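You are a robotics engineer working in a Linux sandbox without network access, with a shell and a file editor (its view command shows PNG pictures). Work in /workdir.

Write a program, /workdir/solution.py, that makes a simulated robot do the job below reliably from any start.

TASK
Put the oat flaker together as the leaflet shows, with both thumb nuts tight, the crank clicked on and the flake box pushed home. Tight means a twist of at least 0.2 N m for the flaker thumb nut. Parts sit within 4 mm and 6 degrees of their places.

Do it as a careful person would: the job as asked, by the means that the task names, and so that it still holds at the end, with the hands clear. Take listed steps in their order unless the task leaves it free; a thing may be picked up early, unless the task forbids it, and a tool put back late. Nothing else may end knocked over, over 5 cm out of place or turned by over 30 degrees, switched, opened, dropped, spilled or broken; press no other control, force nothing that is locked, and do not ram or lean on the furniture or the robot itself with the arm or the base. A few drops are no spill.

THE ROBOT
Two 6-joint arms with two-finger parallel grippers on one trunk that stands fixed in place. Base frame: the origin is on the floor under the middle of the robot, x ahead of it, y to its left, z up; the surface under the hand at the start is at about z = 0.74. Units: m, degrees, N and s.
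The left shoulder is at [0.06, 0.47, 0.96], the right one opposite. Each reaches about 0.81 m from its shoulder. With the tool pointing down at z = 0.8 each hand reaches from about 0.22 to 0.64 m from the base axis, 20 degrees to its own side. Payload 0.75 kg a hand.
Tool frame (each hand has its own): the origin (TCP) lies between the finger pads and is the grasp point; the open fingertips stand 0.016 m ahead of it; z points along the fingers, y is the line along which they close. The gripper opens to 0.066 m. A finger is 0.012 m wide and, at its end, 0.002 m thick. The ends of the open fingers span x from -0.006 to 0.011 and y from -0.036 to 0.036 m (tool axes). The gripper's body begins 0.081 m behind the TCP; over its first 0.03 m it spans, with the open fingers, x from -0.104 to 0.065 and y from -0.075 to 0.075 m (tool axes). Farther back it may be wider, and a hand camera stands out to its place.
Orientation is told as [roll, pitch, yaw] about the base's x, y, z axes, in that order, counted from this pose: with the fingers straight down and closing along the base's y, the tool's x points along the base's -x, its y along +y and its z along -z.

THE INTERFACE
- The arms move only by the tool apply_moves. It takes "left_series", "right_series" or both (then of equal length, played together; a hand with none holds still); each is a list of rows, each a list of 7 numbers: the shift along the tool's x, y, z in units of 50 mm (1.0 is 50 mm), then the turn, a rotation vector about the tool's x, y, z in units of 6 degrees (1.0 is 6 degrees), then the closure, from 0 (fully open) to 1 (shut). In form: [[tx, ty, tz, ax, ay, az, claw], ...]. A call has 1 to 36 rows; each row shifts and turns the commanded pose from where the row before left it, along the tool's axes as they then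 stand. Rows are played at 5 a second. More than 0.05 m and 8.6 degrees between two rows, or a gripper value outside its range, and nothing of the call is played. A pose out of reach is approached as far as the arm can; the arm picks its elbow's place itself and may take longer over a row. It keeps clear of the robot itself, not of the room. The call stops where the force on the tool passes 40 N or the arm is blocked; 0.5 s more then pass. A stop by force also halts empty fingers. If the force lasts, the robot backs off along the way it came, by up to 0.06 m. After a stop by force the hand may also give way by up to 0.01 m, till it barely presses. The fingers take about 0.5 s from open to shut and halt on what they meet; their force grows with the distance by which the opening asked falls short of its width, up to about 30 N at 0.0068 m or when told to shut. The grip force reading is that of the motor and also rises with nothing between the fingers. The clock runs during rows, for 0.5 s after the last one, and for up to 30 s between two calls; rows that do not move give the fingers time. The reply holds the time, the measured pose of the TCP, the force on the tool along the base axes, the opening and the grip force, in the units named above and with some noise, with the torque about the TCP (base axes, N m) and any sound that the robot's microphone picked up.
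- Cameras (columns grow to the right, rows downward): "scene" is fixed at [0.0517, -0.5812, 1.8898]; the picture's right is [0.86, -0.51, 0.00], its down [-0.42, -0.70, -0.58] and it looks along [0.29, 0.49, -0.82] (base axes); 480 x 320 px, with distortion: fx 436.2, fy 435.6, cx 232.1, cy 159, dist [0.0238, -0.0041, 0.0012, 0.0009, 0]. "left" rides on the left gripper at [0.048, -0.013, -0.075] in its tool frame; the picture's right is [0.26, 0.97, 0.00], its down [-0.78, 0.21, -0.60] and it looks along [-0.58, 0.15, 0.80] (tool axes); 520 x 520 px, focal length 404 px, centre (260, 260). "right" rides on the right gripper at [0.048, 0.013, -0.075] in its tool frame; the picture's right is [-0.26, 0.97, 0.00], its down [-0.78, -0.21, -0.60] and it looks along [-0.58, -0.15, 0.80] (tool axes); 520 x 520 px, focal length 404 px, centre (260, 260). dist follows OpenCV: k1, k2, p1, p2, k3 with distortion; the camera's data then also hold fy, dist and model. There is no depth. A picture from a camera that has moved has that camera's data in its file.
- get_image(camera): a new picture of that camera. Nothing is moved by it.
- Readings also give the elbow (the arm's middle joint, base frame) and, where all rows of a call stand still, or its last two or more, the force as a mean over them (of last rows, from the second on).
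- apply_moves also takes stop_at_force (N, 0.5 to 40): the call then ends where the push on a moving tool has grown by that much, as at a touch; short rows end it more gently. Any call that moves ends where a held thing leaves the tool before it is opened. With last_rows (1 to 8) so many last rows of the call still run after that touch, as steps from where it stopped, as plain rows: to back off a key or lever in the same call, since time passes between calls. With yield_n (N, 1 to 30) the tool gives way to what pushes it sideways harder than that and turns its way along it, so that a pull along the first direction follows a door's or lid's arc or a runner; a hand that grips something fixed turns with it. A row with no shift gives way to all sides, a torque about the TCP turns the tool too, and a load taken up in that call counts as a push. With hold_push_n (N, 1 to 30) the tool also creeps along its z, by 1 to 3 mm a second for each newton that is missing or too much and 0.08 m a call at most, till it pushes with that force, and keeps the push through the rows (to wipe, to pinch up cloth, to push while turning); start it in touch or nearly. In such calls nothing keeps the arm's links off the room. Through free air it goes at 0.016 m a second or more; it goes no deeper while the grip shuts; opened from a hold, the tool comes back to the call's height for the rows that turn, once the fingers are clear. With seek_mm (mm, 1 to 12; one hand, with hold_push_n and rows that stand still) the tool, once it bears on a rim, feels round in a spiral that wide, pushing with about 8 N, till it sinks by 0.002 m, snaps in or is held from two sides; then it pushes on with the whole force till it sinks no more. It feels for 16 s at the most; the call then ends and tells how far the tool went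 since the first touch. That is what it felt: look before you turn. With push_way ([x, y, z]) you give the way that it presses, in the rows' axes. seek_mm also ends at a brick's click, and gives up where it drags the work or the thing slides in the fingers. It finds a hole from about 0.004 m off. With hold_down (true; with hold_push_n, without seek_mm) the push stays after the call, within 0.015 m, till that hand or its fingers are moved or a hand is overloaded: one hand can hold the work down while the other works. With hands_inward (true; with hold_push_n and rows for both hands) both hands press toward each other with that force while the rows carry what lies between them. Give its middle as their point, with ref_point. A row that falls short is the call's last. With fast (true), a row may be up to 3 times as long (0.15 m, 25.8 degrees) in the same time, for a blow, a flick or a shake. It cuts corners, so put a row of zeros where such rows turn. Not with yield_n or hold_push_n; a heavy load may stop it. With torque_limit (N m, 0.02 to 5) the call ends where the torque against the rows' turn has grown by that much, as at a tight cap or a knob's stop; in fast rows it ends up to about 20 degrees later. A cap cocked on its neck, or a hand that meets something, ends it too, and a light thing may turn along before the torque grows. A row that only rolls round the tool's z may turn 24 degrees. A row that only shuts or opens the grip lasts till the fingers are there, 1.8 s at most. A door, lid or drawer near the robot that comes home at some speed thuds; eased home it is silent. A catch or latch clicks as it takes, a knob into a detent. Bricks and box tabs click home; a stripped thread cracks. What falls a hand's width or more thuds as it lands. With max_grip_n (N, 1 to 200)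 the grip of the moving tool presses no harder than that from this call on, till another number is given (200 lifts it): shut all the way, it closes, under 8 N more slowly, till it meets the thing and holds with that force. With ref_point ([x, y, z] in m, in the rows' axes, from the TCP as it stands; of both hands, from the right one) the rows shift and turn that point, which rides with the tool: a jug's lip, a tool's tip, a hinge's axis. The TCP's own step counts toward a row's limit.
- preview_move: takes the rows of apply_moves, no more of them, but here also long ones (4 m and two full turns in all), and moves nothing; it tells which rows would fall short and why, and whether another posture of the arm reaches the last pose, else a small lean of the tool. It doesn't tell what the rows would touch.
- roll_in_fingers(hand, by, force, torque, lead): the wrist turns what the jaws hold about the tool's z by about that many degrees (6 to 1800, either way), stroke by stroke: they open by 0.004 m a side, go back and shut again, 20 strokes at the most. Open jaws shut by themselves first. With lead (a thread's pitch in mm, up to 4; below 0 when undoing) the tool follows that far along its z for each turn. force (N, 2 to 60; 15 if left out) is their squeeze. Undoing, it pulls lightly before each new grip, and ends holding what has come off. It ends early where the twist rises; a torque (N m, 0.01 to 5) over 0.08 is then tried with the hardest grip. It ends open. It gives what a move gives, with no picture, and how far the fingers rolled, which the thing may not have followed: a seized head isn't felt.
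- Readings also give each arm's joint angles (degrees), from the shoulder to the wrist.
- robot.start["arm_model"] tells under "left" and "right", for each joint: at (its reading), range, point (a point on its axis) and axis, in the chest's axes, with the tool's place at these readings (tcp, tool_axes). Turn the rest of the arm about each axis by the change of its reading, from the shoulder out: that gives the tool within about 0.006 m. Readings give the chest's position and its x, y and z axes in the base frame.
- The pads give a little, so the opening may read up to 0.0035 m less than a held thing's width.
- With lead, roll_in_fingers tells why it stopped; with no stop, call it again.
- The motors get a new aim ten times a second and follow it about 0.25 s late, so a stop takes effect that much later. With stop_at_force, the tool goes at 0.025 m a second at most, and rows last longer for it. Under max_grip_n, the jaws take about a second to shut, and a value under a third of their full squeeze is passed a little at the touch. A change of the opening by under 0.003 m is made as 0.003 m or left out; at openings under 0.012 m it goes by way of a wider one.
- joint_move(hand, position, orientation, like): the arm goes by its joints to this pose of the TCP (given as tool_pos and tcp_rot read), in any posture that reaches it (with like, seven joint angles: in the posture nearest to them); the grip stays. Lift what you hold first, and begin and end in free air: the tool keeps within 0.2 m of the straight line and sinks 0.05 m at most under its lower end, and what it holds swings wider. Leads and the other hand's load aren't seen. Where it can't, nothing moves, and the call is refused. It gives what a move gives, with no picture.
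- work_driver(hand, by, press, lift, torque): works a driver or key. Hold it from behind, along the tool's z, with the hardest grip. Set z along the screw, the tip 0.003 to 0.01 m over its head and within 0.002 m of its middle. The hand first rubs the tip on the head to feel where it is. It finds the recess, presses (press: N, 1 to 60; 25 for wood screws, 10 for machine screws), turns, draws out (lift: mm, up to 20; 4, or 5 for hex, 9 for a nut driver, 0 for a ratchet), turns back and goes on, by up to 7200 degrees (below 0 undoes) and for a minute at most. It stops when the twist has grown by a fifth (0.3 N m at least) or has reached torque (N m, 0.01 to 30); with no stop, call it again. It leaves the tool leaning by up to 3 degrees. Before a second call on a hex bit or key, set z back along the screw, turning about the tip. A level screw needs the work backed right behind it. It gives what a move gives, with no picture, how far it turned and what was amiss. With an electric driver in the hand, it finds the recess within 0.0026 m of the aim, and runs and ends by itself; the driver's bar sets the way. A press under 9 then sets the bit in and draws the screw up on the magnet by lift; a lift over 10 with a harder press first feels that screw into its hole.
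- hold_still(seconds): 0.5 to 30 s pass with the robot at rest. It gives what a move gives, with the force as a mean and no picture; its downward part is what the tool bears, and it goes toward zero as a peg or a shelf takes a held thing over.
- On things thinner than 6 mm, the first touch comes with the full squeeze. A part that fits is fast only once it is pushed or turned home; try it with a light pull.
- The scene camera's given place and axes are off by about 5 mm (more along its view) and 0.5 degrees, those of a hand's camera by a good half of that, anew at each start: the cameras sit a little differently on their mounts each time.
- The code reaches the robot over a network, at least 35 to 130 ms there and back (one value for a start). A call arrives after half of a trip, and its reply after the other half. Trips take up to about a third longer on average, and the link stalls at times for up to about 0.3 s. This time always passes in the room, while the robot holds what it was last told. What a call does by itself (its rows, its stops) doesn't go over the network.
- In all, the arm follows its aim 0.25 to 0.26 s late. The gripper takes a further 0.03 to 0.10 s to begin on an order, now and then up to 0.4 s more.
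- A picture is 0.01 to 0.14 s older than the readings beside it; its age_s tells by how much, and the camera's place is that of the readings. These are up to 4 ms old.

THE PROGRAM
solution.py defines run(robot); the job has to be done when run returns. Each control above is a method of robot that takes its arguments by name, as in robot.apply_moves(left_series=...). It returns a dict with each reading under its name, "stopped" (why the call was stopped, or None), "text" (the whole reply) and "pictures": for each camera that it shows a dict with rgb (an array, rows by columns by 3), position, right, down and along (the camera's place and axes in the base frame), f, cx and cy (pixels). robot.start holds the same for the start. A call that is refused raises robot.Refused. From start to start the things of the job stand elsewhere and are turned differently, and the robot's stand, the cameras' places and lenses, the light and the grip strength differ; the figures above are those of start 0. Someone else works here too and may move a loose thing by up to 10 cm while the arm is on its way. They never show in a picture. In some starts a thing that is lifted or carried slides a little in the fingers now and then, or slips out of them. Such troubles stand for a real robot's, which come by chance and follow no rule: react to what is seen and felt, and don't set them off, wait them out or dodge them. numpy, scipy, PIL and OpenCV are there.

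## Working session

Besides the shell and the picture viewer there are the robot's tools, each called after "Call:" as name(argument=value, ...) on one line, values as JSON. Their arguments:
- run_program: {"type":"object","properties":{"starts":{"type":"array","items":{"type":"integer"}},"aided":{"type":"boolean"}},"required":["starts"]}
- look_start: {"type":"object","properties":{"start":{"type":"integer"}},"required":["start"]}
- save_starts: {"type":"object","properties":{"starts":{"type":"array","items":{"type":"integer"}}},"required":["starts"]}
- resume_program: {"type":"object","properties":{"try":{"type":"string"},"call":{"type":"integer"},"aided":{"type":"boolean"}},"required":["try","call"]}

Start 0 reads:
t: 0.0
left_tool_pos: [0.3789, 0.2427, 1.0332]
left_tcp_rot: [0.5, 0.7, -0.2]
left_ft_force: [0.2, 0.8, 0.0]
left_moment: [0.02, -0.02, -0.01]
left_finger_gap: 0.066
left_gripper_force: 0.1
left_joint angles: [35.5, 6.9, 0.0, 86.5, 0.0, 87.5, 35.2]
left_elbow: [0.1371, 0.4149, 1.251]
right_tool_pos: [0.3472, -0.0588, 1.017]
right_tcp_rot: [-0.7, 0.7, 0.4]
right_ft_force: [0.5, 0.5, -0.4]
right_moment: [0.0, -0.01, -0.02]
right_finger_gap: 0.066
right_gripper_force: 0.0
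right_joint angles: [55.0, 31.3, 0.0, 52.7, 0.2, 97.0, 54.6]
right_elbow: [0.1781, -0.3011, 1.185]
chest position: [-0.0, 0.0001, 0.9599]
chest axes: [[1.0, 0.0, 0.0], [0.0, 1.0, 0.0], [0.0, 0.0, 1.0]]
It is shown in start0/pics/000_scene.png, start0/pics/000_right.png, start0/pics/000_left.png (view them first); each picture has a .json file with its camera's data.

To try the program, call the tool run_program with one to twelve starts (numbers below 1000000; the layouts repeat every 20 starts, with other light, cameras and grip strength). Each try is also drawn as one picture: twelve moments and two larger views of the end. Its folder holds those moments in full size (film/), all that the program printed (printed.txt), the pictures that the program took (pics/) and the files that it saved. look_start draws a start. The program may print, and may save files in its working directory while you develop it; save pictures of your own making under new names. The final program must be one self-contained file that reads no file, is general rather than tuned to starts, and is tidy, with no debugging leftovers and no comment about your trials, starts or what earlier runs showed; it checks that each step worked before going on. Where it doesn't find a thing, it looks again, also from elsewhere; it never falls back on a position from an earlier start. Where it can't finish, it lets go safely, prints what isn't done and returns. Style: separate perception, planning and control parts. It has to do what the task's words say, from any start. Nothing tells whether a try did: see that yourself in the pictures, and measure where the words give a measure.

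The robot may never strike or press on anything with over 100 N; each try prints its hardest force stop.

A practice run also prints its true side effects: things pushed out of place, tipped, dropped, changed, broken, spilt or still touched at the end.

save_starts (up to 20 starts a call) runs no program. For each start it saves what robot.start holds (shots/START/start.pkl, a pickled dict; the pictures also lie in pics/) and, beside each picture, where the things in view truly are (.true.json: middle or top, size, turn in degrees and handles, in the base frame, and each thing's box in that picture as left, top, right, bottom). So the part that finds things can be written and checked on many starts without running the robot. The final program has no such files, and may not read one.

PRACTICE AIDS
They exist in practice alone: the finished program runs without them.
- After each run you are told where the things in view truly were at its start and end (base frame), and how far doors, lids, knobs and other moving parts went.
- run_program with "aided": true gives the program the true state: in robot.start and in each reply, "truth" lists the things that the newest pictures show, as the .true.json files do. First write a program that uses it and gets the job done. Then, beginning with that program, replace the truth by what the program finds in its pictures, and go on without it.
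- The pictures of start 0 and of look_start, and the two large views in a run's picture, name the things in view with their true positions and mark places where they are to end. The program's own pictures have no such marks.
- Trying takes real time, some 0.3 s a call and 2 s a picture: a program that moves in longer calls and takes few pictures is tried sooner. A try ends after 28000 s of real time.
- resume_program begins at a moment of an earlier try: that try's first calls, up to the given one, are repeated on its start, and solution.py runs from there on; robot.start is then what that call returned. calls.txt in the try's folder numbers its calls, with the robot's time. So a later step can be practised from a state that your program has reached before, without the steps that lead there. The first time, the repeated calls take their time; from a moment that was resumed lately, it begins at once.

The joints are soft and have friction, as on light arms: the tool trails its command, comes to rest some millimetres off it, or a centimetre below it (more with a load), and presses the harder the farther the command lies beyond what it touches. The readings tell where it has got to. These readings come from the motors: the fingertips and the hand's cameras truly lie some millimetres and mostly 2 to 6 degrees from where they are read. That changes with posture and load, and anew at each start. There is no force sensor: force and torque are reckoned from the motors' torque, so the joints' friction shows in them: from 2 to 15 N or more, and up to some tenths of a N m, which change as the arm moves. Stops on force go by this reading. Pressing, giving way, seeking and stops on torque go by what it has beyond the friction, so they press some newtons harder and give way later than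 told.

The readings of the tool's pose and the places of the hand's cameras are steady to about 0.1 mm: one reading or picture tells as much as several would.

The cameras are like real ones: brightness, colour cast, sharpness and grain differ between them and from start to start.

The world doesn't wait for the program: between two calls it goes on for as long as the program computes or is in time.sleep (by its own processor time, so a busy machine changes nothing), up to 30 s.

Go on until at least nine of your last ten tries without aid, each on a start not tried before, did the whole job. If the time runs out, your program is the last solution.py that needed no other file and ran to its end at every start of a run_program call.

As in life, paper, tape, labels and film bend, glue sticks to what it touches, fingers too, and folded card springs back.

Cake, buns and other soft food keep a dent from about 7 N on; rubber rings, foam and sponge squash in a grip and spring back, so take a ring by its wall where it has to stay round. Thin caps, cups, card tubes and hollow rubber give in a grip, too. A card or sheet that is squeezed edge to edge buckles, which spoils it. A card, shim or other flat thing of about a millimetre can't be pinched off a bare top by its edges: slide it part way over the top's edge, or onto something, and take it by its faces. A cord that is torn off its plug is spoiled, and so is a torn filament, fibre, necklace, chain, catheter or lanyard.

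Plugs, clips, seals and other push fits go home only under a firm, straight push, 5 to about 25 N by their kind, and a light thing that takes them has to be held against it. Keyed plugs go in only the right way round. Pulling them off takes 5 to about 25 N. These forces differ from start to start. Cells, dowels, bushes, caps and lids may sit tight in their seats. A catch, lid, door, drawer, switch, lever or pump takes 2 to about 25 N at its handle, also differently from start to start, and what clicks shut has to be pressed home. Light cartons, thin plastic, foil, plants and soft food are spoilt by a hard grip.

```bash
cd /workdir && ls -laR . | head -50 && cat start0/pics/*.json; nproc; free -g; python3 -c "import cv2, scipy, numpy; print(cv2.__version__, scipy.__version__, numpy.__version__)"; pip list 2>/dev/null
```

```text
.:
total 16
drwxr-xr-x  4 agent agent 4096 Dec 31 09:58 .
drwxr-xr-x 22 root  root  4096 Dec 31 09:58 ..
drwxr-xr-x  2 agent agent 4096 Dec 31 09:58 pics
drwxr-xr-x  3 agent agent 4096 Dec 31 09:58 start0

./pics:
total 8
drwxr-xr-x 2 agent agent 4096 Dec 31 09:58 .
drwxr-xr-x 4 agent agent 4096 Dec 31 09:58 ..

./start0:
total 12
drwxr-xr-x 3 agent agent 4096 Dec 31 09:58 .
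drwxr-xr-x 4 agent agent 4096 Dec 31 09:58 ..
drwxr-xr-x 2 agent agent 4096 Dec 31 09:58 pics

./start0/pics:
total 952
drwxr-xr-x 2 agent agent   4096 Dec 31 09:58 .
drwxr-xr-x 3 agent agent   4096 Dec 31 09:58 ..
-rw-r--r-- 1 agent agent    196 Jan  1  1970 000_left.json
-rw-r--r-- 1 agent agent 297632 Jan  1  1970 000_left.png
-rw-r--r-- 1 agent agent    200 Jan  1  1970 000_right.json
-rw-r--r-- 1 agent agent 384698 Jan  1  1970 000_right.png
-rw-r--r-- 1 agent agent    276 Jan  1  1970 000_scene.json
-rw-r--r-- 1 agent agent 266284 Jan  1  1970 000_scene.png
{"position": [0.3317, 0.2295, 1.1091], "right": [-0.253, 0.9674, 0.012], "down": [0.7834, 0.1976, 0.5894], "along": [0.5678, 0.1584, -0.8078], "f": 404.0, "cx": 260.0, "cy": 260.0, "age_s": 0.097}{"position": [0.2989, -0.0447, 1.0917], "right": [0.2495, 0.9683, -0.0141], "down": [0.7843, -0.1934, 0.5894], "along": [0.568, -0.1581, -0.8077], "f": 404.0, "cx": 260.0, "cy": 260.0, "age_s": 0.099}{"position": [0.0517, -0.5812, 1.8898], "right": [0.8605, -0.5094, 0.0], "down": [-0.4168, -0.7039, -0.5751], "along": [0.293, 0.4949, -0.8181], "f": 436.2, "cx": 232.1, "cy": 159.0, "fy": 435.6, "dist": [0.0238, -0.0041, 0.0012, 0.0009, 0], "model": "radial", "age_s": 0.098}2
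               total        used        free      shared  buff/cache   available
Mem:               3           0           3           0           0           3
Swap:              0           0           0
4.12.0 1.16.1 2.3.5
```

View /workdir/start0/pics/000_scene.png

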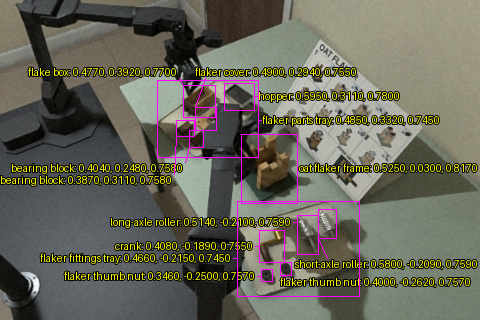

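View /workdir/start0/pics/000_right.png

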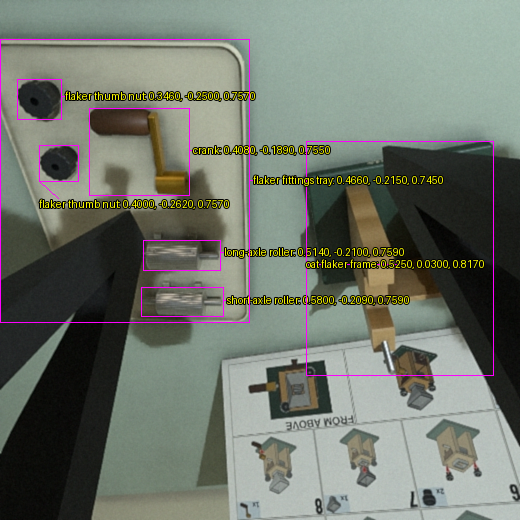

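View /workdir/start0/pics/000_left.png

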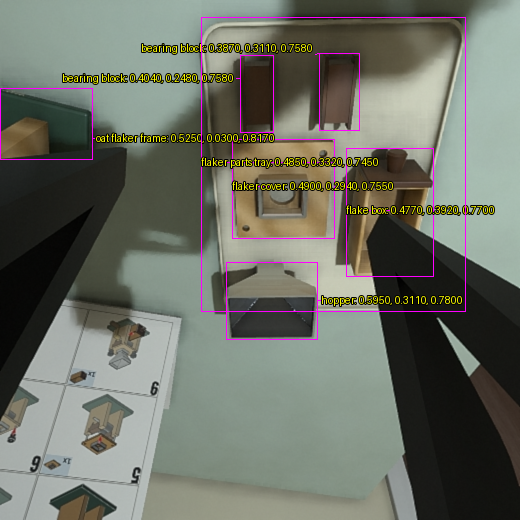

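Call:
save_starts(starts=[0,1,2,3,4,5,6,7,8,9,10,11,12,13,14,15,16,17,18,19])

```text
shots/0: start.pkl, pics/000_scene.true.json, pics/000_right.true.json, pics/000_left.true.json
shots/1: start.pkl, pics/000_scene.true.json, pics/000_right.true.json, pics/000_left.true.json
shots/2: start.pkl, pics/000_scene.true.json, pics/000_right.true.json, pics/000_left.true.json
shots/3: start.pkl, pics/000_scene.true.json, pics/000_right.true.json, pics/000_left.true.json
shots/4: start.pkl, pics/000_scene.true.json, pics/000_right.true.json, pics/000_left.true.json
shots/5: start.pkl, pics/000_scene.true.json, pics/000_right.true.json, pics/000_left.true.json
shots/6: start.pkl, pics/000_scene.true.json, pics/000_right.true.json, pics/000_left.true.json
shots/7: start.pkl, pics/000_scene.true.json, pics/000_right.true.json, pics/000_left.true.json
shots/8: start.pkl, pics/000_scene.true.json, pics/000_right.true.json, pics/000_left.true.json
shots/9: start.pkl, pics/000_scene.true.json, pics/000_right.true.json, pics/000_left.true.json
shots/10: start.pkl, pics/000_scene.true.json, pics/000_right.true.json, pics/000_left.true.json
shots/11: start.pkl, pics/000_scene.true.json, pics/000_right.true.json, pics/000_left.true.json
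shots/12: start.pkl, pics/000_scene.true.json, pics/000_right.true.json, pics/000_left.true.json
shots/13: start.pkl, pics/000_scene.true.json, pics/000_right.true.json, pics/000_left.true.json
shots/14: start.pkl, pics/000_scene.true.json, pics/000_right.true.json, pics/000_left.true.json
shots/15: start.pkl, pics/000_scene.true.json, pics/000_right.true.json, pics/000_left.true.json
shots/16: start.pkl, pics/000_scene.true.json, pics/000_right.true.json, pics/000_left.true.json
shots/17: start.pkl, pics/000_scene.true.json, pics/000_right.true.json, pics/000_left.true.json
shots/18: start.pkl, pics/000_scene.true.json, pics/000_right.true.json, pics/000_left.true.json
shots/19: start.pkl, pics/000_scene.true.json, pics/000_right.true.json, pics/000_left.true.json
```

```bash
cd /workdir && ls shots/0/pics; cat shots/0/pics/000_scene.true.json; echo; python3 -c "
import pickle
s=pickle.load(open('shots/0/start.pkl','rb'))
for k,v in s.items():
    if k!='pictures': print(k,':',v)
for k,v in s['pictures'].items(): print(k,{a:(b if a!='rgb' else b.shape) for a,b in v.items()})
"; python3 -V; python3 -c "help('modules')" 2>/dev/null | head -80; which gcc g++ cc clang
```

```text
000_left.json
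000_left.png
000_left.true.json
000_right.json
000_right.png
000_right.true.json
000_scene.json
000_scene.png
000_scene.true.json
{"time_s": 0.0, "things": [{"name": "short-axle roller", "centre": [0.58, -0.209, 0.759], "size": [0.03, 0.03, 0.092], "yaw": -150.0, "tilt": 90, "foot_top_z": [0.744, 0.774], "box": [318, 209, 336, 238]}, {"name": "long-axle roller", "centre": [0.514, -0.21, 0.759], "size": [0.03, 0.03, 0.122], "yaw": 145.0, "tilt": 90, "foot_top_z": [0.744, 0.774], "box": [297, 215, 318, 254]}, {"name": "bearing block", "centre": [0.404, 0.248, 0.758], "size": [0.025, 0.056, 0.029], "yaw": -75.0, "tilt": 0, "foot_top_z": [0.744, 0.772], "box": [189, 130, 203, 147]}, {"name": "bearing block", "centre": [0.387, 0.311, 0.758], "size": [0.025, 0.056, 0.029], "yaw": -75.0, "tilt": 0, "foot_top_z": [0.744, 0.772], "box": [176, 120, 194, 136]}, {"name": "flaker cover", "centre": [0.49, 0.294, 0.755], "size": [0.092, 0.1, 0.022], "yaw": -75.0, "tilt": 0, "foot_top_z": [0.744, 0.766], "box": [195, 107, 216, 130]}, {"name": "hopper", "centre": [0.595, 0.311, 0.78], "size": [0.058, 0.088, 0.072], "yaw": 15.0, "tilt": 0, "foot_top_z": [0.744, 0.816], "box": [224, 83, 254, 110]}, {"name": "flake box", "centre": [0.477, 0.392, 0.77], "size": [0.054, 0.122, 0.052], "yaw": -75.0, "tilt": 0, "foot_top_z": [0.744, 0.796], "box": [183, 85, 215, 117]}, {"name": "flaker thumb nut", "centre": [0.4, -0.262, 0.757], "size": [0.027, 0.026, 0.026], "yaw": -102.0, "tilt": 0, "foot_top_z": [0.744, 0.77], "box": [280, 262, 291, 275]}, {"name": "flaker thumb nut", "centre": [0.346, -0.25, 0.757], "size": [0.027, 0.026, 0.026], "yaw": -102.0, "tilt": 0, "foot_top_z": [0.744, 0.77], "box": [261, 269, 272, 281]}, {"name": "crank", "centre": [0.408, -0.189, 0.755], "size": [0.077, 0.022, 0.074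], "yaw": 168.0, "tilt": 90, "foot_top_z": [0.744, 0.766], "box": [259, 230, 284, 262]}, {"name": "oat flaker frame", "centre": [0.525, 0.03, 0.817], "size": [0.16, 0.132, 0.155], "yaw": -90.0, "tilt": 0, "foot_top_z": [0.74, 0.895], "box": [241, 134, 297, 203]}, {"name": "flaker parts tray", "centre": [0.485, 0.332, 0.745], "size": [0.21, 0.3, 0.011], "yaw": -75.0, "tilt": 0, "foot_top_z": [0.74, 0.751], "box": [157, 80, 258, 157]}, {"name": "flaker fittings tray", "centre": [0.466, -0.215, 0.745], "size": [0.21, 0.3, 0.011], "yaw": -102.0, "tilt": 0, "foot_top_z": [0.74, 0.751], "box": [237, 201, 359, 296]}]}
stopped : None
text : t: 0.0
left_tool_pos: [0.3789, 0.2427, 1.0332]
left_tcp_rot: [0.5, 0.7, -0.2]
left_ft_force: [0.2, 0.8, 0.0]
left_moment: [0.02, -0.02, -0.01]
left_finger_gap: 0.066
left_gripper_force: 0.1
left_joint angles: [35.5, 6.9, 0.0, 86.5, 0.0, 87.5, 35.2]
left_elbow: [0.1371, 0.4149, 1.251]
right_tool_pos: [0.3472, -0.0588, 1.017]
right_tcp_rot: [-0.7, 0.7, 0.4]
right_ft_force: [0.5, 0.5, -0.4]
right_moment: [0.0, -0.01, -0.02]
right_finger_gap: 0.066
right_gripper_force: 0.0
right_joint angles: [55.0, 31.3, 0.0, 52.7, 0.2, 97.0, 54.6]
right_elbow: [0.1781, -0.3011, 1.185]
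chest position: [-0.0, 0.0001, 0.9599]
chest axes: [[1.0, 0.0, 0.0], [0.0, 1.0, 0.0], [0.0, 0.0, 1.0]]
t : 0.0
left_tool_pos : [0.3789, 0.2427, 1.0332]
left_tcp_rot : [0.5, 0.7, -0.2]
left_ft_force : [0.2, 0.8, 0.0]
left_moment : [0.02, -0.02, -0.01]
left_finger_gap : 0.066
left_gripper_force : 0.1
left_joint angles : [35.5, 6.9, 0.0, 86.5, 0.0, 87.5, 35.2]
left_elbow : [0.1371, 0.4149, 1.251]
right_tool_pos : [0.3472, -0.0588, 1.017]
right_tcp_rot : [-0.7, 0.7, 0.4]
right_ft_force : [0.5, 0.5, -0.4]
right_moment : [0.0, -0.01, -0.02]
right_finger_gap : 0.066
right_gripper_force : 0.0
right_joint angles : [55.0, 31.3, 0.0, 52.7, 0.2, 97.0, 54.6]
right_elbow : [0.1781, -0.3011, 1.185]
chest position : [-0.0, 0.0001, 0.9599]
chest axes : [[1.0, 0.0, 0.0], [0.0, 1.0, 0.0], [0.0, 0.0, 1.0]]
arm_model : {'left': {'at': [35.47, 6.88, 0.0, 86.52, -0.02, 87.47, 35.25], 'range': [[-175.0, 175.0], [-104.0, 70.0], [0.0, 0.0], [2.0, 178.0], [-175.0, 175.0], [-105.0, 126.0], [-175.0, 175.0]], 'point': [[0.06, 0.47, -0.048], [0.06, 0.47, 0.0], [0.06, 0.47, 0.0], [0.1374, 0.4148, 0.2907], [0.3, 0.299, 0.2788], [0.3813, 0.241, 0.2729], [0.38, 0.242, 0.1682]], 'axis': [[0.0, 0.0, -1.0], [0.5803, 0.8144, 0.0], [0.0, 0.0, 0.0], [0.5803, 0.8144, 0.0], [-0.813, 0.5793, 0.0593], [0.5803, 0.8144, 0.0003], [0.0121, -0.009, 0.9999]], 'slides': [False, False, False, False, False, False, False], 'tcp': [0.3789, 0.2428, 0.0732], 'tool_axes': [[-0.9999, 0.0032, 0.0114], [0.0033, 1.0, 0.009], [-0.0113, 0.009, -0.9999]]}, 'right': {'at': [55.01, 31.28, 0.0, 52.73, 0.19, 96.97, 54.63], 'range': [[-175.0, 175.0], [-104.0, 70.0], [0.0, 0.0], [2.0, 178.0], [-175.0, 175.0], [-105.0, 126.0], [-175.0, 175.0]], 'point': [[0.06, -0.47, -0.0481], [0.06, -0.47, 0.0], [0.06, -0.47, 0.0], [0.1785, -0.3007, 0.2255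], [0.2926, -0.1378, 0.2464], [0.3496, -0.0563, 0.2568], [0.3483, -0.0575, 0.1521]], 'axis': [[0.0, 0.0, 1.0], [-0.8192, 0.5734, 0.0], [0.0, 0.0, 0.0], [-0.8192, 0.5734, 0.0], [0.5703, 0.8148, 0.1044], [-0.8194, 0.5732, 0.0033], [-0.0124, -0.012, -0.9999]], 'slides': [False, False, False, False, False, False, False], 'tcp': [0.3472, -0.0587, 0.0571], 'tool_axes': [[-0.9999, -0.0062, 0.0117], [-0.0063, 0.9999, -0.0119], [-0.0116, -0.012, -0.9999]]}}
scene {'position': array([ 0.0517, -0.5812,  1.8898]), 'right': array([ 0.8605, -0.5094,  0.    ]), 'down': array([-0.4168, -0.7039, -0.5751]), 'along': array([ 0.293 ,  0.4949, -0.8181]), 'f': 436.2, 'cx': 232.1, 'cy': 159.0, 'fy': 435.6, 'dist': array([ 0.0238, -0.0041,  0.0012,  0.0009,  0.    ]), 'model': 'radial', 'age_s': 0.098, 'rgb': (320, 480, 3)}
right {'position': array([ 0.2989, -0.0447,  1.0917]), 'right': array([ 0.2495,  0.9683, -0.0141]), 'down': array([ 0.7843, -0.1934,  0.5894]), 'along': array([ 0.568 , -0.1581, -0.8077]), 'f': 404.0, 'cx': 260.0, 'cy': 260.0, 'age_s': 0.099, 'rgb': (520, 520, 3)}
left {'position': array([0.3317, 0.2295, 1.1091]), 'right': array([-0.253 ,  0.9674,  0.012 ]), 'down': array([0.7834, 0.1976, 0.5894]), 'along': array([ 0.5678,  0.1584, -0.8078]), 'f': 404.0, 'cx': 260.0, 'cy': 260.0, 'age_s': 0.097, 'rgb': (520, 520, 3)}
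Python 3.13.15

Please wait a moment while I gather a list of all available modules...

OpenGL              _stat               fcntl               readline
PIL                 _statistics         filecmp             reprlib
__future__          _string             fileinput           resource
__hello__           _strptime           fnmatch             rlcompleter
__phello__          _struct             fractions           robot_link
_abc                _suggestions        fsspec              runpy
_aix_support        _symtable           ftplib              sched
_android_support    _sysconfig          functools           scipy
_apple_support      _sysconfigdata__linux_x86_64-linux-gnu gc                  secrets
_ast                _testbuffer         genericpath         select
_asyncio            _testcapi           getopt              selectors
_bisect             _testclinic         getpass             shelve
_blake2             _testclinic_limited gettext             shlex
_bz2                _testexternalinspection glfw                shutil
_codecs             _testimportmultiple glob                signal
_codecs_cn          _testinternalcapi   graphlib            site
_codecs_hk          _testlimitedcapi    grp                 smtplib
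_codecs_iso2022     _testmultiphase     gzip                socket
_codecs_jp          _testsinglephase    hashlib             socketserver
_codecs_kr          _thread             heapq               sqlite3
_codecs_tw          _threading_local    hmac                sre_compile
_collections        _tokenize           html                sre_constants
_collections_abc    _tracemalloc        http                sre_parse
_colorize           _typing             idlelib             ssl
_compat_pickle      _uuid               imaplib             stat
_compression        _warnings           importlib           statistics
_contextvars        _weakref            importlib_resources string
_csv                _weakrefset         inspect             stringprep
_ctypes             _xxtestfuzz         io                  struct
_ctypes_test        _zoneinfo           ipaddress           subprocess
_curses             abc                 itertools           symtable
_curses_panel       absl                json                sys
_datetime           antigravity         keyword             sysconfig
_dbm                argparse            linecache           syslog
_decimal            array               locale              tabnanny
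_elementtree        ast                 logging             tarfile
_functools          asyncio             lzma                tempfile
_gdbm               atexit              mailbox             termios
_hashlib            base64              marshal             test
_heapq              bdb                 math                textwrap
_imp                binascii            mimetypes           this
_interpchannels     bisect              mmap                threading
_interpqueues       builtins            modulefinder        time
_interpreters       bz2                 mujoco              timeit
_io                 cProfile            multiprocessing     tkinter
_ios_support        calendar            netrc               token
_json               cmath               ntpath              tokenize
_locale             cmd                 nturl2path          tomllib
_lsprof             code                numbers             trace
_lzma               codecs              numpy               traceback
_markupbase         codeop              opcode              tracemalloc
_md5                collections         operator            tty
_multibytecodec     colorsys            optparse            turtle
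_multiprocessing    compileall          os                  turtledemo
_opcode             concurrent          pathlib             types
_opcode_metadata    configparser        pdb                 typing
_operator           contextlib          pickle              typing_extensions
_osx_support        contextvars         pickletools         unicodedata
_pickle             copy                pkgutil             unittest
_posixshmem         copyreg             platform            urllib
_posixsubprocess    csv                 plistlib            uuid
_py_abc             ctypes              poplib              venv
_pydatetime         curses              posix               warnings
_pydecimal          cv2                 posixpath           wave
_pyio               dataclasses         pprint              weakref
_pylong             datetime            profile             webbrowser
_pyrepl             dbm                 pstats              wsgiref
_queue              decimal             pty                 xml
_random             difflib             pwd                 xmlrpc
_sha1               dis                 py_compile          xxlimited
_sha2               doctest             pyclbr              xxlimited_35
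_sha3               email               pydoc               xxsubtype
_signal             encodings           pydoc_data          zipapp
_sitebuiltins       ensurepip           pyexpat             zipfile
_socket             enum                queue               zipimport
_sqlite3            errno               quopri              zipp
_sre                etils               random              zlibwhich: no gcc in (/usr/local/sbin:/usr/local/bin:/usr/sbin:/usr/bin:/sbin:/bin)
which: no g++ in (/usr/local/sbin:/usr/local/bin:/usr/sbin:/usr/bin:/sbin:/bin)
which: no cc in (/usr/local/sbin:/usr/local/bin:/usr/sbin:/usr/bin:/sbin:/bin)
which: no clang in (/usr/local/sbin:/usr/local/bin:/usr/sbin:/usr/bin:/sbin:/bin)
```

```bash
cd /workdir && mkdir -p tmp && python3 -c "
import cv2, numpy as np
for a in range(2):
  ims=[cv2.imread(f'shots/{i}/pics/000_scene.png') for i in range(a*10,a*10+10)]
  for i,im in enumerate(ims): cv2.putText(im,str(i+a*10),(5,20),0,0.7,(0,255,255),2)
  ims+= [ims[0]*0]*2
  cv2.imwrite(f'tmp/scenes{a}.png',np.vstack([np.hstack(ims[r*3:r*3+3]) for r in range(4)]))
"
```

```text
(no output)
```

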